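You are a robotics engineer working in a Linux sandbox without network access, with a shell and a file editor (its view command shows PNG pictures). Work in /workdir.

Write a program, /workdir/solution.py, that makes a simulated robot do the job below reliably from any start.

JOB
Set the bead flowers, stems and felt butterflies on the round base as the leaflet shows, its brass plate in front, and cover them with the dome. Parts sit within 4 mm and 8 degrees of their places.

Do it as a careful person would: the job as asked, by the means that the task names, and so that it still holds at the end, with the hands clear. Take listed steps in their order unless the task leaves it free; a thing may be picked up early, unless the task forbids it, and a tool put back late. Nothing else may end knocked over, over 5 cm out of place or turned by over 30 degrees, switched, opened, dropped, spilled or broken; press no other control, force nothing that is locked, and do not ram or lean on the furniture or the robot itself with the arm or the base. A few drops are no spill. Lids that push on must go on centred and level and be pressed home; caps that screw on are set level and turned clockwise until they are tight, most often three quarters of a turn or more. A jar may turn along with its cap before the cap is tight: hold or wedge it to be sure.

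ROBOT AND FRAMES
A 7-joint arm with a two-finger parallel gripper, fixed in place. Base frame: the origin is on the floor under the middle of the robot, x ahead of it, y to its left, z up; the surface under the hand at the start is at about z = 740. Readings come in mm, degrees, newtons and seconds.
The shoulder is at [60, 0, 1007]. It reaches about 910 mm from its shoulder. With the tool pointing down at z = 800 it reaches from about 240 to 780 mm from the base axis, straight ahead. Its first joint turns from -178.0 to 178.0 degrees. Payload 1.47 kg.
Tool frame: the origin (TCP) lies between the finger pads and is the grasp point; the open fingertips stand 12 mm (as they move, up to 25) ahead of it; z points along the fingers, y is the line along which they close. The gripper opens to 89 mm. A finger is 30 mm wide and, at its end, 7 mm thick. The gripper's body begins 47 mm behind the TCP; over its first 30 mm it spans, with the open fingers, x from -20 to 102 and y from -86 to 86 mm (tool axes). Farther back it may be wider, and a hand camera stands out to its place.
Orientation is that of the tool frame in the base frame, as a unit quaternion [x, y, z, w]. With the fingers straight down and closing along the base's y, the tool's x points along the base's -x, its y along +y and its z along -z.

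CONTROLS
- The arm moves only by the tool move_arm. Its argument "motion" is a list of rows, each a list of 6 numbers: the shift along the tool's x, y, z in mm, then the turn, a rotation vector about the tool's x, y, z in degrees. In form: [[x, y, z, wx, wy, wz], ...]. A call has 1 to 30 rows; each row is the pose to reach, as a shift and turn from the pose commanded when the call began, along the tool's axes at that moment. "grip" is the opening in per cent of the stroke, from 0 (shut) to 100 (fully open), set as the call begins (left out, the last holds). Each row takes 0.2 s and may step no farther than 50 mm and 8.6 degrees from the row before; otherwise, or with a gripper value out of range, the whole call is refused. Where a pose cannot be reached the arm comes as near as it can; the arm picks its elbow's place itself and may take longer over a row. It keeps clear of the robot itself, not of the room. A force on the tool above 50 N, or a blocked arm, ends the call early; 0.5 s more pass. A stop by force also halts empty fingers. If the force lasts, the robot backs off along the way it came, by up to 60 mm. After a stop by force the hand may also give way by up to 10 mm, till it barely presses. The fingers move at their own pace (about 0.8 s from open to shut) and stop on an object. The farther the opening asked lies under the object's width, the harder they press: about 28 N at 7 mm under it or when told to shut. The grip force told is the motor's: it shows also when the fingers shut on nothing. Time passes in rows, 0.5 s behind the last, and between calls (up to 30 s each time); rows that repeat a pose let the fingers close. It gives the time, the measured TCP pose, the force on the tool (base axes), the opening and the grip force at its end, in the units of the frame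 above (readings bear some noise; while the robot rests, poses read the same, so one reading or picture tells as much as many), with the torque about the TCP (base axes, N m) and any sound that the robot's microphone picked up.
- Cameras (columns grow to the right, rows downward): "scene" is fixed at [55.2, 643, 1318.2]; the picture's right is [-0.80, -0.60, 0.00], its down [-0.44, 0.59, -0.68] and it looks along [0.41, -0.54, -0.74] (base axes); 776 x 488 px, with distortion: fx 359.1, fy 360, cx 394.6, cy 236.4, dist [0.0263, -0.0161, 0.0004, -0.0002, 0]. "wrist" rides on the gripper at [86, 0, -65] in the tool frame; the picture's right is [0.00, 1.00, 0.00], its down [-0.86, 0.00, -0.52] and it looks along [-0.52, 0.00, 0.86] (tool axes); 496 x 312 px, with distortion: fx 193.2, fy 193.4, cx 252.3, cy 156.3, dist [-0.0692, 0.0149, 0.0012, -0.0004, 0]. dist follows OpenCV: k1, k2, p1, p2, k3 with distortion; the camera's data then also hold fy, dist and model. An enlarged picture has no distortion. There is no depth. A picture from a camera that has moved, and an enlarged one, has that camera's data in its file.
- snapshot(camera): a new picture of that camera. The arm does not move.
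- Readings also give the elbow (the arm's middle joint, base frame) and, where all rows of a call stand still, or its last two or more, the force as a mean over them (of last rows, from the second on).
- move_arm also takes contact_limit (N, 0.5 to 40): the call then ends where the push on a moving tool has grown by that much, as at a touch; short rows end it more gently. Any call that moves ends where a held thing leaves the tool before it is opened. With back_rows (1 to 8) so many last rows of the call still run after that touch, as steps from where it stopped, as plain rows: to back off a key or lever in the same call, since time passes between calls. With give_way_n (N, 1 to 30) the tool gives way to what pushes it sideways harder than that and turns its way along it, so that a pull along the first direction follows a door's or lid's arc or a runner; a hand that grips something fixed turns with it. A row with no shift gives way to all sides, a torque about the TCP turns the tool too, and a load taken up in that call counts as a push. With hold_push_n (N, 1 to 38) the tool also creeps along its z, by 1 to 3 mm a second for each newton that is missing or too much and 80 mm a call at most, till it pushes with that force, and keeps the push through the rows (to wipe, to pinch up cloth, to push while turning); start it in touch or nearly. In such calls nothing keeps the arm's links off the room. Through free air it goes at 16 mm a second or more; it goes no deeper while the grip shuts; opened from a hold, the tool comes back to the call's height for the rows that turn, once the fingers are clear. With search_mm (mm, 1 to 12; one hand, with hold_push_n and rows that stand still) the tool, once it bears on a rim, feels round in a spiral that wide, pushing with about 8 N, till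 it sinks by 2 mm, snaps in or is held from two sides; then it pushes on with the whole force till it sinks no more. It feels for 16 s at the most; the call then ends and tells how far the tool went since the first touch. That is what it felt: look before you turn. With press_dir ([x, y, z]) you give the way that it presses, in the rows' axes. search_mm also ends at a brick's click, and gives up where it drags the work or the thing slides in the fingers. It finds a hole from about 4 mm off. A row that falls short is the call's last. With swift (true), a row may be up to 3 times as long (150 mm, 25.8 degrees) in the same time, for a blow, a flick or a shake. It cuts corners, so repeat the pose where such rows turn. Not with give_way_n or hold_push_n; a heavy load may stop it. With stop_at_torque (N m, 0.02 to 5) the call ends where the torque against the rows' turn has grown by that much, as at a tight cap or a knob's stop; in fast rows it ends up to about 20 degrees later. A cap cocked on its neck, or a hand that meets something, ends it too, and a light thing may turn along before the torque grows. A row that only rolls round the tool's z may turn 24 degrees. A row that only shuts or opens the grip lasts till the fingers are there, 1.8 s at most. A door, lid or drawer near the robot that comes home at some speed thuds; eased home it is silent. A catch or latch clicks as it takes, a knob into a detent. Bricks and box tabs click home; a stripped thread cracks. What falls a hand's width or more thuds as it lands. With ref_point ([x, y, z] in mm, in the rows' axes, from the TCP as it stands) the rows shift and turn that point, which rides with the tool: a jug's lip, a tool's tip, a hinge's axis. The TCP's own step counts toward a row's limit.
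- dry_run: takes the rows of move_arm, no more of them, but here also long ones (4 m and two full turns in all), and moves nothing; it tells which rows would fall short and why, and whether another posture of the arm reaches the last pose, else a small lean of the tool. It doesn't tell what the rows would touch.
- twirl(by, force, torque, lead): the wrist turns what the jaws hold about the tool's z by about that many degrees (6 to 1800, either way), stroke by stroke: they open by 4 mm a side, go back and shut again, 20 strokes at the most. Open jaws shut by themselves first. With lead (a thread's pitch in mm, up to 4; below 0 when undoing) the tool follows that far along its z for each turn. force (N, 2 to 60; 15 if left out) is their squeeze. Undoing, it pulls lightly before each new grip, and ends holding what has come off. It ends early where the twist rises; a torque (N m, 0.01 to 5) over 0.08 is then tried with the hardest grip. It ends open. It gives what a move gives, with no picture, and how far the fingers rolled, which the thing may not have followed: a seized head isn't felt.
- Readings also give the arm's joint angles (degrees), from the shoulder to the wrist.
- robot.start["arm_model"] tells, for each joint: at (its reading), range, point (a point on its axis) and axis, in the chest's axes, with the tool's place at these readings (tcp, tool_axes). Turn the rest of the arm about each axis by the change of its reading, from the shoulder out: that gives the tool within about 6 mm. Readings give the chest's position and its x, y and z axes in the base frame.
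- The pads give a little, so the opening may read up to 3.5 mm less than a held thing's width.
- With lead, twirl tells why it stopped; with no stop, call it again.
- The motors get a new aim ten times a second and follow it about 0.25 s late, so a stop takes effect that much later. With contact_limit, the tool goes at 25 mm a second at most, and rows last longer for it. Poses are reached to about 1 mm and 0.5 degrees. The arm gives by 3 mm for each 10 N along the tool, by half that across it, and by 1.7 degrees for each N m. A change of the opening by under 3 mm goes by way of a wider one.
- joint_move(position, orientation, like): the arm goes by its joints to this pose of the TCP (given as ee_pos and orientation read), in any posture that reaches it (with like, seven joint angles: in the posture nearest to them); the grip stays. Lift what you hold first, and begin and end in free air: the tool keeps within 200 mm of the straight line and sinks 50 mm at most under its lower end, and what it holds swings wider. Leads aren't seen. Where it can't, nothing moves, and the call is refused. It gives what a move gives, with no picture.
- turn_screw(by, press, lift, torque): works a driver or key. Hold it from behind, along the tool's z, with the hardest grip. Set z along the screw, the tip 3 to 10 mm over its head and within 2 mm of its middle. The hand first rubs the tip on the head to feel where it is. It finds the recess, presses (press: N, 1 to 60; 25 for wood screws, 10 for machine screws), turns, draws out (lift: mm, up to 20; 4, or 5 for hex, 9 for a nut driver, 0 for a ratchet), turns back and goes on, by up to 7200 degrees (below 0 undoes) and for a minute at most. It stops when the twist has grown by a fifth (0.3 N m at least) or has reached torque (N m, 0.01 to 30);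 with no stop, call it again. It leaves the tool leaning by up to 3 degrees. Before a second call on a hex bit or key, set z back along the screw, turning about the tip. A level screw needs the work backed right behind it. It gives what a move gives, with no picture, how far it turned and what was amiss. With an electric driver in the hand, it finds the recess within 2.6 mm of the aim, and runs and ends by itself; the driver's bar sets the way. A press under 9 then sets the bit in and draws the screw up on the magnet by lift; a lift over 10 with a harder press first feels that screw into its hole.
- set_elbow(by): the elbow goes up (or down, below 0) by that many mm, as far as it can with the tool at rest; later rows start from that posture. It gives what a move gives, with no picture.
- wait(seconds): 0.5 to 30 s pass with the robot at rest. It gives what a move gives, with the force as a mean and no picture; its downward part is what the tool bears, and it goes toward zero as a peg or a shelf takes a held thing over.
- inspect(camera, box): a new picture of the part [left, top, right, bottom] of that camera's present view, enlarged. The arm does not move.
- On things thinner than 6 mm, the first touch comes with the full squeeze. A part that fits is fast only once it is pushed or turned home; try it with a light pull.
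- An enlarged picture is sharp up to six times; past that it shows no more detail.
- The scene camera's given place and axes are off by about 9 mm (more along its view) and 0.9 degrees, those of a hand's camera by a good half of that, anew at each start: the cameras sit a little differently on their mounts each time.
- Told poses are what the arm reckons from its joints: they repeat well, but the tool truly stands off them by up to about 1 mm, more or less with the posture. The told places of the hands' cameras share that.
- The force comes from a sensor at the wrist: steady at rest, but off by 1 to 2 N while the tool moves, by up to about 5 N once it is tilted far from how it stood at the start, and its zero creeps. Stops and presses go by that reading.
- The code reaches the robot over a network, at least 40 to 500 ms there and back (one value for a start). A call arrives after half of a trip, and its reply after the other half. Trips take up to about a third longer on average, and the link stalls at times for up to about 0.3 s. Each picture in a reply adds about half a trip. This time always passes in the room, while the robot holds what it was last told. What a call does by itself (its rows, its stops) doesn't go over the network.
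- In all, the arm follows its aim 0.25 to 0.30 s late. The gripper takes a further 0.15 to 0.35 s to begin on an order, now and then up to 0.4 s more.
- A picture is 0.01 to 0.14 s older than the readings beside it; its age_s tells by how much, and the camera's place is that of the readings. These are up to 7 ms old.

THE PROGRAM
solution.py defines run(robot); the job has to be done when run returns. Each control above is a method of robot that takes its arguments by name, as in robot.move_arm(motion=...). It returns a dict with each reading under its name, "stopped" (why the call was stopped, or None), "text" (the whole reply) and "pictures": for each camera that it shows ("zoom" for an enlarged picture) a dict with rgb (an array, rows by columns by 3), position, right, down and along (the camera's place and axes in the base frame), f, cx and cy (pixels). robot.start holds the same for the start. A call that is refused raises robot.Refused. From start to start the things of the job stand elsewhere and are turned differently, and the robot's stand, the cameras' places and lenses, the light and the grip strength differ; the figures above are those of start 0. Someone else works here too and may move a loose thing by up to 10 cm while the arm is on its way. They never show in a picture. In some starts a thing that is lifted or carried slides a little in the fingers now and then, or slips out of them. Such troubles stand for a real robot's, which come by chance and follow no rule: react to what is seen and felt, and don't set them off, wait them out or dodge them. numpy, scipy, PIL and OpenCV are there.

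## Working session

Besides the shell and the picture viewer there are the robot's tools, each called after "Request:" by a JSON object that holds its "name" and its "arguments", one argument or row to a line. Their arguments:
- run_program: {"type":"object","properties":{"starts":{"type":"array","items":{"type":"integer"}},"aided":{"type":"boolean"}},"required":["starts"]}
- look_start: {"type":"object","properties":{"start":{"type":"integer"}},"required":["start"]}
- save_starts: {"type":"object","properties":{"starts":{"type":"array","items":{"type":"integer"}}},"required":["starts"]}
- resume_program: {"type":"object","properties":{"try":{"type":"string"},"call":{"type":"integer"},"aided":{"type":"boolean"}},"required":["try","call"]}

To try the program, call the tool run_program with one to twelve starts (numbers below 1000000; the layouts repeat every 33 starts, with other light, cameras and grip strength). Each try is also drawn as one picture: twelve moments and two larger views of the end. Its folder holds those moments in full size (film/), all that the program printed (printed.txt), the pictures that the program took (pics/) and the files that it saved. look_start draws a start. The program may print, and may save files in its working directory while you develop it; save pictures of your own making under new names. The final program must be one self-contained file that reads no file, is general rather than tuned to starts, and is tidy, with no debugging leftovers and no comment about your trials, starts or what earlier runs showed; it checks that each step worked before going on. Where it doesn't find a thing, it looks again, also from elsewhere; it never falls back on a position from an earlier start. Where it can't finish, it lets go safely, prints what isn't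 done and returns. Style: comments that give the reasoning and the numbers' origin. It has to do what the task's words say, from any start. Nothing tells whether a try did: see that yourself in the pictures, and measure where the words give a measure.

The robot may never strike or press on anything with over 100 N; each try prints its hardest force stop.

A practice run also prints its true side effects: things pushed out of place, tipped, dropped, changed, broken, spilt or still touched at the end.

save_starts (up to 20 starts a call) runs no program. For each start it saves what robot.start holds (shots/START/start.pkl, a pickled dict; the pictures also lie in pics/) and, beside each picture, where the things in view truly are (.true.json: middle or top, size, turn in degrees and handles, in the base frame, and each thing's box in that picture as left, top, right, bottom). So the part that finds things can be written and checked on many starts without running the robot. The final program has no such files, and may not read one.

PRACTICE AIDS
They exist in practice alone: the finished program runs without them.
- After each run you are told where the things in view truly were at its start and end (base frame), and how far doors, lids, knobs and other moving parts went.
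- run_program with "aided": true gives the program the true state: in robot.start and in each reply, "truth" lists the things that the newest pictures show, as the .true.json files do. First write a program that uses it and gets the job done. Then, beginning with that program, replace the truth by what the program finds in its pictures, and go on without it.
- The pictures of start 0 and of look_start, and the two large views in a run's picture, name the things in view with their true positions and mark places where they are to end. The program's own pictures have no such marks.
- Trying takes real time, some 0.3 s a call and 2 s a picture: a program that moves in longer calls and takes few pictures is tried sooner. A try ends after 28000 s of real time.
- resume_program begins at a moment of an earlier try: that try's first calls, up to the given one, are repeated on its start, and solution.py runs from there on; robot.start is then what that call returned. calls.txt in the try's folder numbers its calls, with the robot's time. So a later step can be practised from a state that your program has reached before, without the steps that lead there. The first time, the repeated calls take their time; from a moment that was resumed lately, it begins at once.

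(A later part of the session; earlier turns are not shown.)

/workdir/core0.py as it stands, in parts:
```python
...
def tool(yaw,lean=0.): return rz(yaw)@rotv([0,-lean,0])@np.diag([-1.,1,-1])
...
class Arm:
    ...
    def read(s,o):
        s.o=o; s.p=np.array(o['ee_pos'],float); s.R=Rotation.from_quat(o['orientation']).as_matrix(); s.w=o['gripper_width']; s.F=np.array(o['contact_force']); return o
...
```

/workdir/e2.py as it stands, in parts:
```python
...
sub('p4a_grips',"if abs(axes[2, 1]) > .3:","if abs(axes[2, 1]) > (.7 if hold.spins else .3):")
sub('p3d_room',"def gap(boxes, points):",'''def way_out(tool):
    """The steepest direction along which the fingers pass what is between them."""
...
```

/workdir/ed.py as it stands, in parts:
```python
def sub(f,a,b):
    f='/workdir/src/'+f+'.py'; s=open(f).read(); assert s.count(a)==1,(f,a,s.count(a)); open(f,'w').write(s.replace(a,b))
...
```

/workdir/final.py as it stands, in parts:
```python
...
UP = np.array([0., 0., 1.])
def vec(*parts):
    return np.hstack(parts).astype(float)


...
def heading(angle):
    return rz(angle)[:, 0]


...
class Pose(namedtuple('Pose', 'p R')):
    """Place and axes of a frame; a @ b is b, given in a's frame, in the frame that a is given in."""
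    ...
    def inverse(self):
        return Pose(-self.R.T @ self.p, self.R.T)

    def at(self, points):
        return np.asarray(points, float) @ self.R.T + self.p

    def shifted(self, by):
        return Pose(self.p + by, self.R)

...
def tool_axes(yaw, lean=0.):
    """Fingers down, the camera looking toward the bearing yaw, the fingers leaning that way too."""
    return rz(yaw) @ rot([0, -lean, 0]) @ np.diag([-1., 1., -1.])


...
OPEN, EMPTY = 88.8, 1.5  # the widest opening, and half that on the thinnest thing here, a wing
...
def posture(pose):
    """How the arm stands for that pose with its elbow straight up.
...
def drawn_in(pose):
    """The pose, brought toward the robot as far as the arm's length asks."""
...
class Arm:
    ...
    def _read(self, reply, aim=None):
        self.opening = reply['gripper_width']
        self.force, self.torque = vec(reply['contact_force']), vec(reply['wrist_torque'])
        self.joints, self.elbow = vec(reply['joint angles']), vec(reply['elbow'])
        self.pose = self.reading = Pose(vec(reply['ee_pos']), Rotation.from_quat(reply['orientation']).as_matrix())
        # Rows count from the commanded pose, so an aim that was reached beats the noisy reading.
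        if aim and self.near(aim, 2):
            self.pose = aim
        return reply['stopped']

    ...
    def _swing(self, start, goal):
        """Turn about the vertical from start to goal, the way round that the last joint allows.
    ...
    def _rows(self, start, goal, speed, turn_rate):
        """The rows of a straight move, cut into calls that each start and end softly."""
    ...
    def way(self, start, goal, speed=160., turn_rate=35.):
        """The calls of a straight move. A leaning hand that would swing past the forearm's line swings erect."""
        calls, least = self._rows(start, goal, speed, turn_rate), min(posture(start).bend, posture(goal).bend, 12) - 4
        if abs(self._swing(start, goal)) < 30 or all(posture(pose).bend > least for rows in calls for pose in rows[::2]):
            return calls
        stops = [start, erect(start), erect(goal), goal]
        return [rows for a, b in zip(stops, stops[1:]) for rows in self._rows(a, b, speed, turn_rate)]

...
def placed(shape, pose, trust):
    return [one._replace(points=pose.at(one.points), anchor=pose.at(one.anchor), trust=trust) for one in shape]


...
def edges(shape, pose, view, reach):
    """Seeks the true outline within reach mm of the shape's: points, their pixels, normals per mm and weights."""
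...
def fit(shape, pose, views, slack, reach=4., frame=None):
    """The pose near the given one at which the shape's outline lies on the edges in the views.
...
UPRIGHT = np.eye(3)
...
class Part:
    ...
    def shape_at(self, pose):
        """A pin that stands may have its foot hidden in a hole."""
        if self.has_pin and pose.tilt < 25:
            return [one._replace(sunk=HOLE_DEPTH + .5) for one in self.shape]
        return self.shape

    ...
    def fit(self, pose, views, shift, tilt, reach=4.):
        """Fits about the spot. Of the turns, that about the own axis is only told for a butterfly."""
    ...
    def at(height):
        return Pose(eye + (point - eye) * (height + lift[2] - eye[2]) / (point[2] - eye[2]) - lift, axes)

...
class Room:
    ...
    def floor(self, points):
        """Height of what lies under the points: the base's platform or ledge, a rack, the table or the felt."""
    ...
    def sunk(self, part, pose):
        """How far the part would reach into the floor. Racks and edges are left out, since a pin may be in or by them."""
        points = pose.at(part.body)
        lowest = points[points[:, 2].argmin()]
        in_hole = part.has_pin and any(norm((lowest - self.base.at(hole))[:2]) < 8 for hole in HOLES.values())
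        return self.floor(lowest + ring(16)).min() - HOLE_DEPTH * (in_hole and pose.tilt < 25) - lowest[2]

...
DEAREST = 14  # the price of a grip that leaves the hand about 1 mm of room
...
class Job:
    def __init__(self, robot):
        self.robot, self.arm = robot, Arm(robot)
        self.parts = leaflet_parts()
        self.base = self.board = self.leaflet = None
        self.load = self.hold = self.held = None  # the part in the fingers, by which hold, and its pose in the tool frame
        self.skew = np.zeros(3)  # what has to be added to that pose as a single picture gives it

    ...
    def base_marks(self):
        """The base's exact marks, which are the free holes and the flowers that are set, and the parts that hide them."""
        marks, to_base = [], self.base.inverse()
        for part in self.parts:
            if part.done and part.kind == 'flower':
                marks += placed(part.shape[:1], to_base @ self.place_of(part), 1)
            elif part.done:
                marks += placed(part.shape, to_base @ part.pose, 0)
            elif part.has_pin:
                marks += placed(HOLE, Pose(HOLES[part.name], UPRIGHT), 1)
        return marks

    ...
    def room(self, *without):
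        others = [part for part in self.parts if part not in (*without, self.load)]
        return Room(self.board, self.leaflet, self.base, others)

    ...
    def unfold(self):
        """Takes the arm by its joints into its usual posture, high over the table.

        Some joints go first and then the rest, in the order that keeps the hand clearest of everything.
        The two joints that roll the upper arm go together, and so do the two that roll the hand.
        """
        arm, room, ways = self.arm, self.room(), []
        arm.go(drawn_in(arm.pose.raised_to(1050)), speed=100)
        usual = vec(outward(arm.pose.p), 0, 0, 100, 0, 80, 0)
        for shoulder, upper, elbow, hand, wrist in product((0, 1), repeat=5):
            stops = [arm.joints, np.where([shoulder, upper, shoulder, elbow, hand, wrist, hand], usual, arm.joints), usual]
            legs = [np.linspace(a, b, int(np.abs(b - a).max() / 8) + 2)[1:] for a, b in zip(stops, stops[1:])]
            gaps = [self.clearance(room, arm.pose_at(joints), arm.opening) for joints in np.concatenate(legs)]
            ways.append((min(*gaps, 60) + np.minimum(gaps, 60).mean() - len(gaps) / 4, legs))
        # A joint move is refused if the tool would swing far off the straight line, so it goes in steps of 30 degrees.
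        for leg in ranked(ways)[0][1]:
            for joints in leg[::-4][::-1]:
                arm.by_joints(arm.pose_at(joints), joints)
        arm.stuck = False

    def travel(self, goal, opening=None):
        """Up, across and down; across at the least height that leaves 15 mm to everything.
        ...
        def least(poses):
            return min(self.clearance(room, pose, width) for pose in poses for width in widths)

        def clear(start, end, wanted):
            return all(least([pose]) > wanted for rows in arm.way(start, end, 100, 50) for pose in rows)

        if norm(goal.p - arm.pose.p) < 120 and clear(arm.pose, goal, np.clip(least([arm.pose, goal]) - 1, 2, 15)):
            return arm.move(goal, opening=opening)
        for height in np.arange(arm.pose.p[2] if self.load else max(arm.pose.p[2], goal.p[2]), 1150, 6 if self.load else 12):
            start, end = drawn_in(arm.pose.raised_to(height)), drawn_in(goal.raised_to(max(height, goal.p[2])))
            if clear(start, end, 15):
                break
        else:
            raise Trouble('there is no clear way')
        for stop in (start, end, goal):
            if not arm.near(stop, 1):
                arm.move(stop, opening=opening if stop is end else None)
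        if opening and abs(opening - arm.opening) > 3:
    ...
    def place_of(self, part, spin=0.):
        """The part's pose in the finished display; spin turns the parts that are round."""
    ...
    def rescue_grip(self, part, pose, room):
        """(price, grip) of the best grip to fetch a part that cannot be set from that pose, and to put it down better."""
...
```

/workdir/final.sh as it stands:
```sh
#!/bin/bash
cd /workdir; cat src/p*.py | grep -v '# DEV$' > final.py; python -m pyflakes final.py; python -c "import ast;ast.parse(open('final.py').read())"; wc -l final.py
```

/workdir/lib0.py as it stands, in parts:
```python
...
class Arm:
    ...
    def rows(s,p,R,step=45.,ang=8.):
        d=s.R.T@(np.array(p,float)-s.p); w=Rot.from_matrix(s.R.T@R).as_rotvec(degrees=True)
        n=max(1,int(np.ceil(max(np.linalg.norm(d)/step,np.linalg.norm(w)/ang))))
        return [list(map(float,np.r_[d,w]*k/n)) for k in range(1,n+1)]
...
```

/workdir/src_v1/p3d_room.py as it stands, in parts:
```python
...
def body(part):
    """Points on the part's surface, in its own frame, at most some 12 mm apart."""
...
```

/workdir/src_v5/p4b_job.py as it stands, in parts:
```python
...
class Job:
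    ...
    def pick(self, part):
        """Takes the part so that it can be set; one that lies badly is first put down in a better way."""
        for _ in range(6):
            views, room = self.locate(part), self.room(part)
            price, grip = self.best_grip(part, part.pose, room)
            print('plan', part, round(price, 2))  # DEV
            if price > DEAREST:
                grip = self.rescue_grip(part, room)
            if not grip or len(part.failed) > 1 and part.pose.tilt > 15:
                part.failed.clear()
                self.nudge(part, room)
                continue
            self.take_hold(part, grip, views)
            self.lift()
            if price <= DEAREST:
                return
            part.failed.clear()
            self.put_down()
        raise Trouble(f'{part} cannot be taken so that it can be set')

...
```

```bash
cd /workdir && sed -n 1420,1780p final.py
```

```text
        room, others, spot, options = self.room(), self.room(part), part.pose.at(part.spot), []
        # A fallen butterfly shows its turn best on the side that has the patches.
        face = part.pose.R[:, 2] if part.kind == 'butterfly' and 15 < part.pose.tilt < 120 else UP
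        for yaw, lean in product(range(0, 360, 15), (0, 20)):
            axes = tool_axes(yaw, lean)
            for rise in (55, 85, 120, 170, 230):
                tool = Pose(spot - axes @ vec(50 - .45 * rise, 0, rise), axes)
                if strain(tool) < np.inf and self.clearance(room, tool, opening) > 18:
                    price = others.price(tool, opening, 0) + rise / 60 + lean / 40 + self.effort(tool)
                    eye = (tool @ MOUNT).p
                    price += 4 * others.hides(eye, spot) + 4 * max(.5 - unit(eye - spot) @ face, 0)
                    options.append((price, yaw, tool))
                    break
        if not options:
            raise Trouble(f'{part} is out of reach')
        _, yaw, one = min(options, key=first)
        _, _, other = min(options, key=lambda option: option[0] + abs(abs(wrap(option[1] - yaw)) - apart) / 25)
        return one, other

    def examine(self, part):
        """Measures the part from two sides. Returns the two views, or None if it is not about where it was."""
        opening, pose, views, poses = holds_of(part)[0].opening, part.pose, [], []
        for vantage in self.vantages(part, opening):
            self.travel(vantage, opening)
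            view = self.close_up(part, pose, 22)
            score, seen = part.settle(part.align(pose, view, 15, range(-18, 19, 6))[1], view)
            if score < 2 * SEEN and not views:
                found = search(part, [view], pose.at(part.spot), 90, self.room(part))
                score, seen = ranked([(score + .1, seen)] + [one for one in found if not self.taken(part, one[1])])[0]
                if norm(seen.p - pose.p) > 25 and score > SEEN:
                    part.pose = seen
                    return None
            if part.support(seen, view) < .8 * SEEN:
                part.pose = None
                return None
            pose = seen
            views.append(view)
            poses.append(seen)
        marks = part.points[::25] if part.kind == 'butterfly' else np.outer([.3, 1], part.spot)
        pose = triangulate(marks, poses, views)
        pose = part.fit(pose, views, 3, 4)
        unsure = pose.tilt > 15 or min(part.support(pose, view) for view in views) < 2 * SEEN
        if part.kind == 'flower' or part.kind != 'dome' and unsure:
            pose = rethink(part, pose, views, self.room())
        scores = [part.support(pose, view) for view in views]
        part.pose = pose if np.mean(scores) > 1.2 * SEEN and min(scores) > .8 * SEEN else None
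        return views if part.pose else None

    def locate(self, part):
        """Examines the part where it was last seen, and else wherever the scans seem to show it."""
        def candidates():
            yield part.pose
            tried = []
            for views in self.scans():
                found = [pose for score, pose in search(part, views, self.board.p, 560, self.room(part))
                         if score > .8 * SEEN and not self.taken(part, pose)]
                for pose in found[:4]:
                    if all(norm(pose.at(part.spot) - spot) > 15 for spot in tried):
                        tried.append(pose.at(part.spot))
                        yield pose

        for part.pose in candidates():
            for _ in range(3):
                views = part.pose and reachable_at_all(part.pose.p) and self.examine(part)
                if views:
                    return views
            part.pose = None
        part.tries += 3
        raise Trouble(f'{part} is nowhere to be seen')

    # ------------------------------------------------------------------------------ planning

    def place_of(self, part, spin=0.):
        """The part's pose in the finished display; spin turns the parts that are round."""
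        if part.kind == 'dome':
            origin = -LEDGE_DROP * UP
        elif part.kind == 'butterfly':
            origin, spin = HOLES[part.stem.name] + (STEM_LENGTHS[part.stem.name] - HOLE_DEPTH - SOCKET_DEPTH) * UP, 0
        else:
            origin = HOLES[part.name] - HOLE_DEPTH * UP
        return self.base @ Pose(origin, rz(spin))

    def best_place(self, part, held, room):
        """(price, spin) of the best turn in which the part, so held, can be set."""
        width, options = holds_of(part)[0].width, []
        for spin in range(0, 1 if part.kind == 'butterfly' else 360, 15):
            tool = self.place_of(part, spin) @ held.inverse()
            # A pin that is let go half way into its hole drops home.
            price = room.price(tool, width + 10, 125 if part.kind == 'dome' else 40, width, 8 * part.has_pin)
            options.append((price + self.effort(tool), spin))
        return min(options, key=first)

    def taking(self, part, pose, grip, room):
        """Price of taking the part at that pose with that grip."""
        tool, width = pose @ grip.tool, grip.hold.width
        price = room.price(tool, grip.hold.opening, 30, width, 1.5)
        if price == np.inf or part.kind != 'dome' and hand_gap(grip.tool, width + 3, part.body) < 0:
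            return np.inf
        again = sum(norm(tool.p - old.p) < 25 and norm(rotvec(tool.R.T @ old.R)) < 25 for old in part.failed)
        return price + self.effort(tool) + 2 * again

    def best_grip(self, part, pose, room):
        """(price, grip) of the grip that best suits both the taking and the setting."""
        best, hold = (np.inf, None), holds_of(part)[0]
        # Leaning further back, the part would hide from the camera what it goes into, and a flower its pin too.
        least = -1 if part.kind == 'flower' else -24
        grips = [(grip.price + abs(grip.lean - hold.lean) / 20, grip) for grip in grips_of(part, pose)
                 if grip.hold.width == hold.width and least <= grip.lean <= 48 and (part.has_pin or pose.tilt < 15)]
        for price, grip in sorted(grips, key=first):
            # Taking and setting cost at least 0.8 each.
            if price + 1.6 < best[0]:
                price += self.taking(part, pose, grip, room)
                if price + .8 < best[0]:
                    best = min(best, (price + self.best_place(part, grip.tool.inverse(), room)[0], grip), key=first)
        return best

    def rescue_grip(self, part, pose, room):
        """(price, grip) of the best grip to fetch a part that cannot be set from that pose, and to put it down better."""
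        best = (np.inf, None)
        for grip in grips_of(part, pose):
            if grip.price < best[0]:
                price = grip.price + self.taking(part, pose, grip, room)
                if price < best[0]:
                    price += laid(part, pose @ grip.tool, grip.tool.inverse(), grip.hold.width)[0]
                    best = min(best, (price, grip), key=first)
        return best

    def hindrance(self, part):
        """A loose butterfly or the dome, which can be put elsewhere, and without which the part could be taken."""
        for other in self.parts:
            if (other is not part and other.pose and not other.done and not other.has_pin
                    and self.rescue_grip(part, part.pose, self.room(part, other))[1]
                    and self.rescue_grip(other, other.pose, self.room(other))[1]):
                return other
        return None

    def pushes(self, part, room):
        """Shifts that take a lying part toward open ground within easy reach, on a free way; the best first."""
        found, body, middle = [], part.pose.at(part.body), part.pose.at(.85 * part.spot)
        # It may go off the base, but not off the board, nor toward the table's edge 40 mm in front of that.
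        lowest, foremost = min(room.felt, body[:, 2].min() - 4), min(room.from_board.at(middle)[1], -140)
        body[:, 2] = np.maximum(body[:, 2], room.felt)  # it may tumble up over the board's low edge
        gap_now, headroom_now = min(room.part_gap(part, part.pose), 3), min(room.headroom(body), 0)
        for way in ring(1, n=24):
            options = []
            for length in range(10, 111, 10):
                end = middle + length * way
                if (room.floor(end[None])[0] < lowest or room.from_board.at(end)[1] < foremost - 1
                        or room.part_gap(part, part.pose.shifted(length * way)) < gap_now - 1
                        or room.headroom(body + length * way) < headroom_now - 1):
                    break
                options.append((room.open_round(end) - max(norm(end[:2]) - 680, 0) - length / 10, length * way))
            found += ranked(options[3:])[:1] + options[2:3]
        return [shift for _, shift in ranked(found)]

    def pusher(self, part, shift, room):
        """(price, pose) of the best pose from which the shut fingers push the part by that shift."""
        body, middle, way = part.pose.at(part.body), part.pose.at(.85 * part.spot), unit(shift)
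        best, shares = (np.inf, None), (0, 1, .33, .67)
        for lean, turn in product((0, -15, 15, -30, 30, -45, -60), range(0, 360, 30)):
            axes = tool_axes(bearing(way) + turn, lean)
            # They go for the part's middle of weight, broadside if they can, and low enough to meet a lying stem.
            tip = vec(middle[:2], body[:, 2].min() + 3 + 15 * abs(axes[2, 0]))
            tool = Pose(tip - fingertip(0) * axes[:, 2], axes)
            while hand_gap(tool, 0, body) < 3:
                tool = tool.shifted(-3 * way)
            price = abs(lean) / 30 + abs(axes[:, 0] @ way) + self.effort(tool) + strain(tool)
            if price < best[0]:
                lift = max(1.5 - min(room.hand_headroom(tool.shifted(share * shift), 0) for share in shares), 0)
                tool, price = tool.shifted(lift * UP), price + lift / 5 if lift < middle[2] - body[:, 2].min() else np.inf
            for share in shares:
                if price < best[0]:
                    price += room.price(tool.shifted(share * shift), 0, 30) / 4
            best = min(best, (price, tool), key=first)
        return best

    def free_place(self):
        """A pose on open felt for the held part, from which it can be taken again; at the worst, as it hangs."""
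        part, room, width = self.load, self.room(), self.hold.width

        def outlook(option):
            """The price of putting down, and that of the next grip."""
            price = self.best_grip(part, option[1], room)[0]
            return option[0] + (price if price <= DEAREST else DEAREST + min(self.rescue_grip(part, option[1], room)[0], 30))

        spots = [(y, vec(self.board.at([x, y, 0])[:2], room.felt)) for x in range(-330, 331, 30) for y in range(-120, 121, 30)]
        # What slips near the board's front edge may roll off the table.
        spots = ranked((room.open_round(spot) / (1 + max(-60 - y, 0) / 60), spot) for y, spot in spots
                       if room.floor(spot[None])[0] == room.felt)
        stances = laid(part, self.arm.pose, self.held, width)[1], (self.arm.pose @ self.held).R
        for axes, count in product(stances, (8, 40)):
            options = []
            for (free, spot), yaw in product(spots[:count], range(0, 360, 30)):
                turn = rz(yaw) @ axes
                middle = turn @ (part.body.min(0) + part.body.max(0)) / 2
                pose = Pose(spot - vec(middle[:2], (part.body @ turn[2]).min()), turn)
                price = room.price(pose @ self.held.inverse(), width + 10, 45, width, 25)
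                if price < np.inf and room.part_gap(part, pose) > 8 and room.headroom(pose.at(part.body)) > -1:
                    options.append((price + 100 / max(free, 1), pose))
            if options:
                return min(sorted(options, key=first)[:16], key=outlook)[1]
        raise Trouble(f'there is no free place for {part}')

    # ------------------------------------------------------------------------------ taking a part

    def fit_held(self, part, pose, view):
        """The pose that one view gives for a part between the pads, where it is free to slide and to nod."""
        frame = Pose(pose.at(self.hold.point), rz(tool_yaw(view.tool.R)))
        pitch = .3 if part.kind == 'dome' else 3
        return fit(part.shape, pose, [view], (.5, .7, 1.5, pitch / 2, pitch, 2 * (part.kind == 'butterfly')), 3, frame)

    def measure_held(self, view=None):
        """Updates the held part's pose in the tool frame, and tells by how many mm its origin has moved."""
        part, before = self.load, self.held
        if not self.hold.least < self.arm.opening < self.hold.width + 5:
            raise Trouble(f'{part} has slipped')
        view = view or self.close_up(part, self.arm.pose @ before, 14)
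        expected = view.tool @ before.shifted(-self.skew)
        pivot, slides, guesses = expected.at(self.hold.point), np.arange(13.)[:, None] * -UP, []
        shifts = view.project(pivot + slides) - view.project(pivot)
        for nod in [0] if part.kind == 'dome' else range(-60, 61, 3):
            pose = expected.turned(rot(nod * view.tool.R[:, 1]), pivot)
            # It takes a clearly better match to believe in a slide or a nod.
            scores = supports(part.shape, pose, view, shifts) + .015 * slides[:, 2] - .015 * abs(nod) ** .7
            guesses.append((scores.max(), pose.shifted(slides[scores.argmax()])))
        pose = self.fit_held(part, max(guesses, key=first)[1], view)
        score = support(part.shape, pose, view)
        if score < .8 * SEEN:
            raise Trouble(f'{part} is not seen in the fingers')
        if part.kind == 'flower' and support([part.shape[0]._replace(trust=0), part.shape[1]], pose, view) < SEEN / 2:
            raise Trouble(f'the pin of {part} does not point down')
        self.held = (view.tool.inverse() @ pose).shifted(self.skew)
        return norm(self.held.p - before.p)

    def look_between(self, part, views):
        """Measures the part once more, with the open fingers round it."""
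        beside = self.close_up(part, part.pose, 8)
        part.pose = part.fit(part.pose, views + [beside], 2, 1, 3)
        if part.support(part.pose, beside) < .8 * SEEN:
            raise Trouble(f'{part} is not between the fingers')
        # One view tells distance by size alone. What it makes of a butterfly's known pose is its bias, to be taken off.
        sight = unit(part.pose.at(part.spot) - beside.eye.p)
        bias = (self.fit_held(part, part.pose, beside).at(part.spot) - part.pose.at(part.spot)) @ sight
        self.skew = -bias * sight @ beside.tool.R * (part.kind == 'butterfly')

    def take_hold(self, part, grip, views):
        """Brings the open fingers round the part, mends their place, and shuts them."""
        arm, self.hold, room = self.arm, grip.hold, self.room(part)

        def aim():
            tool = part.pose @ grip.tool
            return tool.shifted(max(.8 - room.hand_headroom(tool, self.hold.width, self.hold.opening), 0) * UP)

        tool = aim()
        part.failed.append(tool)
        rise = ((part.pose.at(part.body) - part.pose.at(self.hold.point)) @ way_out(tool)).max() + 18
        self.travel(tool.shifted(rise * way_out(tool)), self.hold.opening)
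        if arm.go(tool, speed=25, contact_limit=4) and not arm.near(tool, 2.5):
            raise Trouble(f'the fingers met something beside {part}')
        if self.hold.width > 5:  # round a wing, the fingers hide all the rest
            self.look_between(part, views)
        if not arm.near(aim(), .7):
            arm.go(aim(), speed=15, contact_limit=4)
        arm.grip(0)
        if not self.hold.least < arm.opening < self.hold.width + 3:
            raise Trouble(f'the fingers shut to {arm.opening} mm on {part}, which is {self.hold.width} mm wide')
        self.load, self.held = part, arm.pose.inverse() @ part.pose

    def lift(self):
        """Slowly and straight up, out of the rack or off the peg."""
        self.arm.move(self.arm.pose.shifted(22 * UP), speed=25)

    def nudge(self, part, room):
        """Pushes a part into the open that lies too far out, or too near to other things, for any grip."""
        arm, here = self.arm, part.pose.at(part.spot)
        # A push that left the part where it lies would fail again, and the last one that moved it must not be undone.
        barred = [way for start, way in part.pushed if norm(start - here) < 10]
        barred += [-way for start, way in part.pushed if norm(start - here) >= 10][-1:]
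        shifts = [shift for shift in self.pushes(part, room) if all(unit(shift) @ way < .75 for way in barred)]
        for shift in shifts * (part.kind != 'dome'):
            price, tool = self.pusher(part, shift, room)
            if price < np.inf:
                break
        else:
            part.pushed.clear()
            raise Trouble(f'the hand has no room to take {part}')
        part.pushed.append((here, unit(shift)))
        self.travel(tool.shifted(45 * UP), 0.1)
        if not arm.go(tool, speed=25, contact_limit=3):
            arm.go(tool.shifted(shift), speed=20, contact_limit=3)
            part.pose = part.pose.shifted(vec((arm.pose.p - tool.p)[:2], 0))
            arm.move(arm.pose.shifted(-3 * unit(shift)))
        arm.move(arm.pose.shifted(45 * UP), speed=40)

    def shift(self, part, views):
        """Puts the part down in the open, and in a better stance if it can; tells whether there was a grip for that."""
        grip = self.rescue_grip(part, part.pose, self.room(part))[1]
        if grip:
            self.take_hold(part, grip, views)
            self.lift()
            part.failed.clear()
            self.put_down()
        return bool(grip)

    def pick(self, part):
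        """Takes the part so that it can be set. One that lies badly is first moved, or else what hinders that."""
        for _ in range(6):
            views, room = self.locate(part), self.room(part)
            price, grip = self.best_grip(part, part.pose, room)
            if len(part.failed) > 1 and part.pose.tilt > 15:
                part.failed.clear()
                self.nudge(part, room)
            elif price <= DEAREST:
                self.take_hold(part, grip, views)
                return self.lift()
            elif not self.shift(part, views):
                other = self.hindrance(part)
                if not (other and self.shift(other, self.locate(other))):
                    self.nudge(part, self.room(part))
        raise Trouble(f'{part} cannot be taken so that it can be set')

    # ------------------------------------------------------------------------------ setting a part

    def bring(self, pose, **options):
        """Moves the held part to the pose; returns why it did not get there, or None."""
        stopped = self.arm.go(pose @ self.held.inverse(), **options)
        if self.arm.opening < self.hold.least:
            raise Trouble(f'{self.load} has slipped')
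        return stopped

    def let_go(self):
        """Opens and rises straight. A first small opening keeps a stem from tipping as the pads spring back."""
        arm, part, width = self.arm, self.load, self.arm.opening
        part.pose = arm.pose @ self.held
        self.load = self.held = None
        arm.grip(width + 3.5)
        arm.grip(width + 10)
        arm.move(arm.pose.shifted(25 * UP), speed=40)

    def lacking(self, pose):
        """By how much the hand has to stay over where it would bring the held part to that pose."""
        return .8 - self.room().hand_headroom(pose @ self.held.inverse(), self.arm.opening, self.arm.opening + 10)

    def put_down(self):
        """Puts the held part on open felt; it feels for the felt down to 2 mm under where that should be."""
        pose = self.free_place()
        pose = pose.shifted(max(self.lacking(pose), -2) * UP)
        self.travel(pose.shifted(27 * UP) @ self.held.inverse())
        self.bring(pose, speed=10, contact_limit=2)
        self.let_go()

    def see_hole(self, name, view):
        """Shifts the base's pose so that the hole lies where the view shows it; tells whether it is there."""
        expected = self.base.at(HOLES[name])
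        points, score = hole_map(view, expected, 9)
        score *= np.linalg.norm(points - expected, axis=-1) < 3.5
        if score.max() < .15:
            return False
        shift = hole_centre(view, points[np.unravel_index(score.argmax(), score.shape)]) - expected
        self.move_base(self.base.shifted(shift))
        return True
```

```bash
cd /workdir && sed -n 1780,2091p final.py
```

```text
        return True

    def measure_stem(self, stem, views):
        """A stem has play in its hole, so its lean is fitted, about the middle of the part in the hole."""
        place = self.place_of(stem)
        pose = stem.pose if norm(stem.pose.p - place.p) < 2 else place
        stem.pose = fit(stem.shape_at(pose), pose, views, (.5, .5, .3, 3, 3, 0), 4, Pose(place.p + 8 * UP, UPRIGHT))
        if stem.support(stem.pose, views[-1]) < .6 * SEEN:
            stem.done = False
            raise Trouble(f'{stem} is not seen in its hole')

    def enter(self, mouth):
        """Lowers the held part 5 mm past the pose mouth, and tells how far past it came.

        It goes at 5 mm/s, since a stop takes effect 0.3 s late. A pin may push the base into line, which
        takes 3 N; a butterfly would turn in the fingers under more than that.
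        """
        self.bring(mouth.shifted(3 * UP), speed=40)
        rows = [mouth.shifted(-down * UP) @ self.held.inverse() for down in np.arange(-2, 5.1)]
        self.arm.send(rows, contact_limit=6 if self.load.has_pin else 3)
        return mouth.p[2] - (self.arm.pose @ self.held).p[2]

    def seat(self, place):
        """Lowers the held part to just over its seat, or as far as the hand has room, and lets it go."""
        self.bring(place.shifted(max(self.lacking(place), .5) * UP), speed=10, contact_limit=6)
        self.let_go()

    def hover(self, part, height):
        """Brings the held part height mm over its place, looks at it and at the base, and tells the spin chosen."""
        for _ in range(4):
            price, spin = self.best_place(part, self.held, self.room())
            if price == np.inf:
                self.put_down()
                raise Trouble(f'the hand has no room to set {part} as it is held')
            self.travel(drawn_in(self.place_of(part, spin).shifted(height * UP) @ self.held.inverse()))
            moved = self.measure_held()
            if self.base_stayed() and moved < 4:
                return spin
        raise Trouble(f'{part} or the base does not keep still')

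    def insert(self, part):
        """Sets a flower or stem in its hole, or a butterfly on its stem."""
        arm, stem = self.arm, part.stem
        spin, views = self.hover(part, 45), []
        if stem:
            views = [self.close_up(stem, stem.pose, 10)]
            self.measure_stem(stem, views)

        def mouth():
            """The part's pose as it is about to go in."""
            place = self.place_of(part, spin)
            return Pose(stem.pose.at(STEM_LENGTHS[stem.name] * UP) if stem else place.p + HOLE_DEPTH * UP, place.R)

        # A pin finds its hole from 0.7 mm off. After two misses, the aim goes round in steps of about twice that.
        for attempt, offset in enumerate([(0, 0), (0, 0), (1.2, 0), (-1.2, 0), (0, 1.2), (0, -1.2), (2.4, 0), (-2.4, 0)]):
            # High enough that the pin's foot and the hole's ring stand apart in the picture.
            for height in (12, 9, 15) if stem else (22, 28, 18):
                self.travel(mouth().shifted(height * UP) @ self.held.inverse())
                points = np.r_[(arm.pose @ self.held).at(part.points), mouth().at(ring(8, -22 if stem else 0))]
                view = arm.zoom((points.min(0) + points.max(0)) / 2, .42 * np.ptp(points[:, 2]) + 16)
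                if self.measure_held(view) < 1.5:
                    break
            if stem:
                self.measure_stem(stem, views + [view])
            elif not self.see_hole(part.name, view):
                self.refind_base()
                spin = self.hover(part, 45)
                continue
            offset = rz(tool_yaw(arm.pose.R)) @ vec(offset, 0)
            depth = self.enter(mouth().shifted(offset))
            if depth > 3.5:
                return self.seat(self.place_of(part, spin).shifted(offset))
            # Rim met rim. The picture cannot tell a shift along the line of sight, but the height of the touch does.
            sight = unit(mouth().p - view.eye.p)
            shift = np.clip((depth - .6) / sight[2], -2.5, 2.5) * sight @ arm.pose.R * (attempt == 0)
            self.skew, self.held = self.skew + shift, self.held.shifted(shift)
            arm.move(arm.pose.shifted(6 * UP))
        self.put_down()
        raise Trouble(f'{part} does not go in')

    def cover(self, dome):
        """Lowers the dome over the butterflies, which leave it 19 mm all round, onto the base's ledge."""
        arm, place = self.arm, self.place_of(dome, self.hover(dome, 135))
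        self.bring(place.shifted(125 * UP))
        if self.bring(place.shifted(13 * UP), speed=25, contact_limit=3):
            raise Trouble('the dome met something on its way down')
        for _ in range(6):
            hanging = arm.torque
            self.bring(place.shifted(-3 * UP), speed=6, contact_limit=4)
            if (arm.pose @ self.held).p[2] < place.p[2] + LEDGE_DROP / 3:
                return self.let_go()
            # The rim stands on the platform, 8 mm higher. The torque tells on which side, and that way it must go.
            side = unit(np.cross(UP, arm.torque - hanging))
            self.held = self.held.shifted(-3 * side @ arm.pose.R)
            self.bring(place.shifted(13 * UP), speed=15)
        raise Trouble('the dome does not go down onto the ledge')

    # ------------------------------------------------------------------------------ checking and mending

    def misplacement(self, part, pose):
        """How far the pose is off the part's place, as a share of the job's 4 mm and 8 degrees."""
        place = self.place_of(part, pose.yaw - self.base.yaw)
        shift = pose.at(part.spot) - place.at(part.spot)
        if part.kind in ('flower', 'dome'):
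            # These cannot come down so far anywhere but in their seats, so their height tells the most.
            shift[:2] /= 1.5
        return max(norm(shift) / 4, norm(rotvec(pose.R @ place.R.T)) / 8)

    def confirm(self, part):
        """Looks at a part that has been let go, and moves it upright while it leans in its seat."""
        for attempt in range(6):
            views = self.examine(part)
            if not views:
                raise Trouble(f'{part} is not seen in its place')
            self.base_stayed()
            place, off = self.place_of(part, part.pose.yaw - self.base.yaw), self.misplacement(part, part.pose)
            if part.kind in ('flower', 'dome'):
                if off > .9:
                    raise Trouble(f'{part} is not in its seat')
                break
            # A stem stands on its flat foot, or it tips over to the hole's wall, by some 4 degrees.
            if off < .6 + .06 * attempt:
                break
            seated = abs(part.pose.p[2] - place.p[2]) < 3 and norm(part.pose.p - place.p) < 9 and part.pose.tilt < 15
            grip = self.best_grip(part, part.pose, self.room(part))[1]
            if not (seated and grip):
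                raise Trouble(f'{part} is not in its seat')
            if attempt == 5:
                print(f'Leaning in its seat: {part}, by {4 * off:.1f} mm')
                break
            # A butterfly takes its stem along.
            self.take_hold(part, grip, views)
            part.failed.clear()
            self.bring(place.shifted(1.5 * UP), speed=5)
            self.seat(place)
        part.done = True

    def doubtful(self):
        """The set flowers and butterflies that seem off, in pictures of the whole display from three sides."""
        dome, views = self.parts[-1], []
        for turn in (-50, 0, 50):
            yaw = self.board.yaw + 270 + turn
            self.travel(drawn_in(Pose(self.base.p + (190 if dome.done else 150) * UP + 40 * heading(yaw), tool_axes(yaw))), OPEN)
            views.append(self.arm.zoom(self.base.p + 30 * UP, 85))
        self.base_stayed()
        found = []
        for part in self.parts:
            if part.done and part.kind in ('flower', 'butterfly'):
                others = [other for other in self.parts if other.done and other is not part]
                shape = part.shape_at(part.pose) + [one for other in others
                                                    for one in placed(other.shape, part.pose.inverse() @ other.pose, 0)]
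                # A butterfly can only have tipped over with its stem, about the middle of the hole.
                pivot = Pose(self.place_of(part.stem or part).p + 8 * UP, UPRIGHT)
                pose = fit(shape, part.pose, views, (.3, .3, .3, 3, 3, 3) if part.stem else (1, 1, 1, 0, 0, 0), 6, pivot)
                scores = [support(shape, pose, view) for view in views]
                if max(scores) < SEEN or self.misplacement(part, pose) > .85:
                    found.append(part)
        return found

    def review(self):
        """Looks whether what is set still stands. What seems off is looked at closely, for which the dome comes off."""
        parts, dome = self.doubtful(), self.parts[-1]
        if parts and dome.done:
            dome.done = False
            self.pick(dome)
            self.put_down()
        for part in parts:
            part.done = False
            self.confirm(part)

    def spanner(self, pair, turn):
        """(price, rows, opening) of a stroke that turns the base by means of this pair of flowers.

        The base is too wide to grip. The open fingers' edges push the two heads in opposite ways instead,
        like a pin spanner. The first and the last row stand 6 degrees back from the heads.
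        """
        one, other = (self.place_of(flower).raised_to(self.base.p[2]).p for flower in pair)
        # A head lies half a finger's width and its own radius beside the middle of a finger's 7 mm edge.
        middle, half, beside, way = (one + other) / 2, norm(one - other) / 2, 15 + 15.2, np.sign(turn)
        opening = 2 * (np.sqrt(half ** 2 - beside ** 2) - 3.5)
        yaw = bearing(one - other) - 90 - way * np.degrees(np.arcsin(beside / half))
        touch = Pose(middle + (fingertip(opening) + 2) * UP, tool_axes(yaw))
        # The fingers also bear down on the heads, which draws the point that the base turns about toward them.
        pivot = self.base.p + .2 * (middle - self.base.p)
        rows = [touch.turned(rz(angle), pivot) for angle in np.linspace(0, turn, int(abs(turn) / 2) + 2)]
        rows = [rows[0].turned(rz(-6 * way), middle), *rows, rows[-1], rows[-1].turned(rz(-6 * way), rows[-1].p)]
        others = [part for part in self.parts if not (part.kind == 'flower' and part.done)]
        room = Room(self.board, self.leaflet, self.base, others)
        price = max(room.price(row, opening, 30) + 9 * (abs(posture(row).roll) > 168) for row in rows)
        return price + self.effort(rows[0]) + norm(pivot - self.base.p), rows, opening

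    def turn_base(self):
        """Turns the base's plate to the board's front, in strokes so short that the heads stay on the fingers' edges."""
        arm, flowers = self.arm, [part for part in self.parts if part.kind == 'flower' and part.done]
        for _ in range(16):
            turn = wrap(self.board.yaw - self.base.yaw)
            if abs(turn) < 3:
                return
            # The flowers' play in their holes takes up the first 3 degrees.
            stroke = np.clip(turn, -20, 20)
            options = [self.spanner(pair, stroke + 3 * np.sign(turn)) for pair in permutations(flowers, 2)]
            price, rows, opening = min(options, key=first, default=(np.inf, None, None))
            if price == np.inf:
                raise Trouble('the hand has no room to turn the base')
            self.travel(rows[0].shifted(20 * UP), opening)
            if arm.go(rows[0], speed=20, contact_limit=4):
                arm.move(arm.pose.shifted(25 * UP), speed=40)
                self.refind_base()
                continue
            arm.send(rows[1:], contact_limit=20)
            arm.move(arm.pose.shifted(25 * UP), speed=40)
            self.move_base(self.base.turned(rz(stroke), self.base.p))
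            self.travel(drawn_in(Pose(self.base.p + 110 * UP + 50 * heading(tool_yaw(arm.pose.R)), arm.pose.R)))
            if self.track_base(moved=True) < 2 * SEEN:
                self.refind_base()
        raise Trouble('the base does not turn')

    # ------------------------------------------------------------------------------ the whole

    def set_part(self, part):
        if self.load not in (None, part):
            self.put_down()
        if not self.load:
            self.pick(part)
        if part.kind == 'dome':
            self.cover(part)
        else:
            self.insert(part)
        part.failed.clear()
        self.confirm(part)

    def recover(self):
        """Gets clear after a step that failed. What still hangs in the fingers, however it does, is put down."""
        arm = self.arm
        if self.load:
            arm.grip(0)
            self.hold = self.hold._replace(width=arm.opening)
            if arm.opening < EMPTY:
                self.load.failed.clear()
                self.load = self.held = None
        if not self.load and arm.opening > EMPTY:
            arm.grip(min(arm.opening + 6, OPEN))
        rise = np.clip(1060 - arm.pose.p[2], 1, 130 if self.load is self.parts[-1] else 40)
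        arm.go(drawn_in(arm.pose.shifted(rise * UP)), speed=40)
        if self.load:
            self.put_down()

    def attempt(self, step, *arguments):
        """Runs a step and tells whether it worked; if not, it says why and gets clear."""
        # A picture that is refused, or a fit that finds nothing to work on, makes a failed step as well.
        failures = (Trouble, self.robot.Refused, ValueError, cv2.error)
        try:
            step(*arguments)
            return True
        except failures as trouble:
            print('Trouble:', trouble)
        for _ in range(3):
            try:
                self.recover()
                break
            except failures as trouble:
                print('Trouble in getting clear:', trouble)
        return False

    def prepare(self):
        self.find_base()
        self.calibrate()
        self.find_board()
        self.survey()

    def set_parts(self, parts):
        """Sets the parts in their order. A butterfly waits for its stem.

        The flowers make one step of the leaflet, and so do the stems: there, one that has failed lets the
        others go first, which also makes room round it.
        """
        while waiting := [part for part in parts if not part.done and part.tries < TRIES
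                          and (not part.stem or part.stem.done)]:
            step = [part for part in waiting if part.kind == waiting[0].kind and part.has_pin] or waiting[:1]
            part = min(step, key=lambda part: part.tries // 3)
            part.tries += 1
            self.attempt(self.set_part, part)

    def withdraw(self):
        """Takes the empty hand high over the board. A part for which no place was found is set down where it hangs."""
        if self.load:
            self.arm.go(self.arm.pose.raised_to(self.room().felt + 25), speed=15, contact_limit=2)
            self.let_go()
        self.look_down(self.base.p, self.board.yaw + 270, -8, OPEN)

    def work(self):
        """Returns what is not done."""
        if not any(self.attempt(self.prepare) for _ in range(3)):
            return ['the whole display']
        self.set_parts(self.parts[:3])
        any(self.attempt(self.turn_base) for _ in range(3))
        for _ in range(5):
            self.set_parts(self.parts[:-1])
            if not all(part.done for part in self.parts[:-1]):
                break
            if self.attempt(self.review):
                self.set_parts(self.parts)
                if self.attempt(self.review) and self.parts[-1].done:
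                    break
        any(self.attempt(self.withdraw) for _ in range(2))
        turned_off = ["the base's plate in front"] * (abs(wrap(self.board.yaw - self.base.yaw)) > 8)
        return [str(part) for part in self.parts if not part.done] + turned_off


def run(robot):
    left = Job(robot).work()
    print('Not done: ' + ', '.join(left) if left else 'Done: all parts are set and covered.')
```

```bash
cd /workdir && cp -r src src_v7 && cat ed.py && cat > t51.py <<'EOF'
from ed import *
sub('p2_arm', """        calls, least = self._rows(start, goal, speed, turn_rate), min(posture(start).bend, posture(goal).bend, 12) - 4
        if abs(self._swing(start, goal)) < 30 or all(posture(pose).bend > least for rows in calls for pose in rows[::2]):
            return calls
""", """        calls, least = self._rows(start, goal, speed, turn_rate), min(posture(start).bend, posture(goal).bend, 12) - 4
        slight = abs(self._swing(start, goal)) < 30
        if slight or all(posture(pose).bend > least for rows in calls for pose in rows[::2]):
            return calls
""")
sub('p2_arm', """        self.opening = reply['gripper_width']
        self.force, self.torque = vec(reply['contact_force']), vec(reply['wrist_torque'])
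""", """        self.opening, self.torque = reply['gripper_width'], vec(reply['wrist_torque'])
        self.force = vec(reply['contact_force'])  # DEV
""")
sub('p3d_room', '''"""How far the part would reach into the floor. Racks and edges are left out, since a pin may be in or by them."""''',
 '''"""How far the part would reach into the floor; not counting racks and edges, which a pin may be in or by."""''')
sub('p4b_job', """        self.load = self.hold = self.held = None  # the part in the fingers, by which hold, and its pose in the tool frame
""", """        self.load = self.hold = self.held = None  # the part in the fingers, by which hold, its pose in the tool frame
""")
sub('p4b_job', '''"""The base's exact marks, which are the free holes and the flowers that are set, and the parts that hide them."""''',
 '''"""The base's exact marks (the free holes and the flowers that are set), and the parts that hide them."""''')
sub('p4b_job', """            stops = [arm.joints, np.where([shoulder, upper, shoulder, elbow, hand, wrist, hand], usual, arm.joints), usual]
""", """            early = [shoulder, upper, shoulder, elbow, hand, wrist, hand]
            stops = [arm.joints, np.where(early, usual, arm.joints), usual]
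""")
sub('p4b_job', """        for height in np.arange(arm.pose.p[2] if self.load else max(arm.pose.p[2], goal.p[2]), 1150, 6 if self.load else 12):
""", """        lowest, step = (arm.pose.p[2], 6) if self.load else (max(arm.pose.p[2], goal.p[2]), 12)
        for height in np.arange(lowest, 1150, step):
""")
sub('p4b_job', '''"""(price, grip) of the best grip to fetch a part that cannot be set from that pose, and to put it down better."""''',
 '''"""(price, grip) of the best grip to fetch a part that cannot be set from that pose, and put it down better."""''')
sub('p4b_job', """                tool, price = tool.shifted(lift * UP), price + lift / 5 if lift < middle[2] - body[:, 2].min() else np.inf
""", """                tool = tool.shifted(lift * UP)
                price += lift / 5 if lift < middle[2] - body[:, 2].min() else np.inf
""")
sub('p4b_job', """            return option[0] + (price if price <= DEAREST else DEAREST + min(self.rescue_grip(part, option[1], room)[0], 30))
""", """            if price > DEAREST:
                price = DEAREST + min(self.rescue_grip(part, option[1], room)[0], 30)
            return option[0] + price
""")
sub('p4b_job', """        spots = [(y, vec(self.board.at([x, y, 0])[:2], room.felt)) for x in range(-330, 331, 30) for y in range(-120, 121, 30)]
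""", """        spots = [(y, vec(self.board.at([x, y, 0])[:2], room.felt))
                 for x in range(-330, 331, 30) for y in range(-120, 121, 30)]
""")
sub('p4b_job', """        for attempt, offset in enumerate([(0, 0), (0, 0), (1.2, 0), (-1.2, 0), (0, 1.2), (0, -1.2), (2.4, 0), (-2.4, 0)]):
""", """        offsets = (0, 0), (0, 0), (1.2, 0), (-1.2, 0), (0, 1.2), (0, -1.2), (2.4, 0), (-2.4, 0)
        for attempt, offset in enumerate(offsets):
""")
sub('p4b_job', """            yaw = self.board.yaw + 270 + turn
            self.travel(drawn_in(Pose(self.base.p + (190 if dome.done else 150) * UP + 40 * heading(yaw), tool_axes(yaw))), OPEN)
""", """            yaw, height = self.board.yaw + 270 + turn, 190 if dome.done else 150
            self.travel(drawn_in(Pose(self.base.p + height * UP + 40 * heading(yaw), tool_axes(yaw))), OPEN)
""")
sub('p4b_job', """                others = [other for other in self.parts if other.done and other is not part]
                shape = part.shape_at(part.pose) + [one for other in others
                                                    for one in placed(other.shape, part.pose.inverse() @ other.pose, 0)]
                # A butterfly can only have tipped over with its stem, about the middle of the hole.
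                pivot = Pose(self.place_of(part.stem or part).p + 8 * UP, UPRIGHT)
                pose = fit(shape, part.pose, views, (.3, .3, .3, 3, 3, 3) if part.stem else (1, 1, 1, 0, 0, 0), 6, pivot)
""", """                others = [other for other in self.parts if other.done and other is not part]
                shape = part.shape_at(part.pose) + [one for other in others
                                                    for one in placed(other.shape, part.pose.inverse() @ other.pose, 0)]
                # A butterfly can only have tipped over with its stem, about the middle of the hole.
                pivot = Pose(self.place_of(part.stem or part).p + 8 * UP, UPRIGHT)
                slack = (.3, .3, .3, 3, 3, 3) if part.stem else (1, 1, 1, 0, 0, 0)
                pose = fit(shape, part.pose, views, slack, 6, pivot)
""")
EOF
python t51.py; sed -i 's/python -m pyflakes final.py; //' final.sh; ./final.sh; awk 'length>120{print FILENAME": "FNR": "length}' final.py; grep -n -B3 -A1 "^# -----" final.py | head -80
```

```text
def sub(f,a,b):
    f='/workdir/src/'+f+'.py'; s=open(f).read(); assert s.count(a)==1,(f,a,s.count(a)); open(f,'w').write(s.replace(a,b))
def between(f,a,z,b):
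    f='/workdir/src/'+f+'.py'; s=open(f).read(); assert s.count(a)==1,(f,a,s.count(a)); i=s.index(a); j=s.index(z,i+1); open(f,'w').write(s[:i]+b+s[j:])
2099 final.py
final.py: 1980: 121
18-    """A step did not work out; the text says what was seen or felt."""
19-
20-
21:# ---------------------------------------------------------------------------------- geometry
22-
--
128-    return 55 * np.sqrt(1 - ((opening / 2 - 9) / 55) ** 2) - 30
129-
130-
131:# ---------------------------------------------------------------------------------- camera
132-
--
185-
186-
187-
188:# ---------------------------------------------------------------------------------- arm
189-
--
403-        return self._view(self.robot.inspect(camera='wrist', box=box)['pictures']['zoom'])
404-
405-
406:# ---------------------------------------------------------------------------------- the base's holes
407-
--
511-    return fit.x[:6], Pose(fit.x[6:9], rz(fit.x[9])), .2 * float(np.median(np.abs(fit.fun[7:])))
512-
513-
514:# ---------------------------------------------------------------------------------- shapes
515-
--
741-    return moved(least_squares(misfit, np.zeros(6)).x)
742-
743-
744:# ---------------------------------------------------------------------------------- the things of the job
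745-
--
919-    return ranked([(merit(pose, 0) + .04, pose)] + [(merit(other, 0), other) for other in fits])[0][1]
920-
921-
922:# ---------------------------------------------------------------------------------- clearance
923-
--
1057-        return price + 12 / min(least, 15) + lacking / 5 if least >= 1 else np.inf
1058-
1059-
1060:# ---------------------------------------------------------------------------------- grips
1061-
--
1144-    return price, rz(pose.yaw) if stands else pose.R
1145-
1146-
1147:# ---------------------------------------------------------------------------------- the job
1148-
```

```bash
cd /workdir && sed -n 1980p final.py; tail -c 200 src/p1_base.py | cat -A | tail -6; head -4 src/p2_arm.py | cat -A; grep -n "print(" final.py
```

```text
        """Turns the base's plate to the board's front, in strokes so short that the heads stay on the fingers' edges."""
, columns, 3) array; x grows with the column."""$
    g = np.arange(-int(half / step), int(half / step) + 1) * float(step)$
    x, y = np.meshgrid(g, g)$
    return np.stack([x, y, 0 * x], -1) + centre$
$
$
$
# ---------------------------------------------------------------------------------- arm$
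$
1915:                print(f'Leaning in its seat: {part}, by {4 * off:.1f} mm')
2043:            print('Trouble:', trouble)
2049:                print('Trouble in getting clear:', trouble)
2099:    print('Not done: ' + ', '.join(left) if left else 'Done: all parts are set and covered.')
```

```bash
cd /workdir && cat > t52.py <<'EOF'
from ed import *
sub('p4b_job', '''"""Turns the base's plate to the board's front, in strokes so short that the heads stay on the fingers' edges."""''',
 '''"""Turns the base's plate to the board's front, in strokes that keep the heads on the fingers' edges."""''')
s=open('src/p2_arm.py').read(); open('src/p2_arm.py','w').write(s.lstrip('\n'))
EOF
python t52.py; ./final.sh; awk 'length>120{print FILENAME": "FNR": "length}' final.py; cp final.py solution.py; grep -n "truth\|open(\|DEV" solution.py; python -c "import solution"
```

```text
2097 final.py
```

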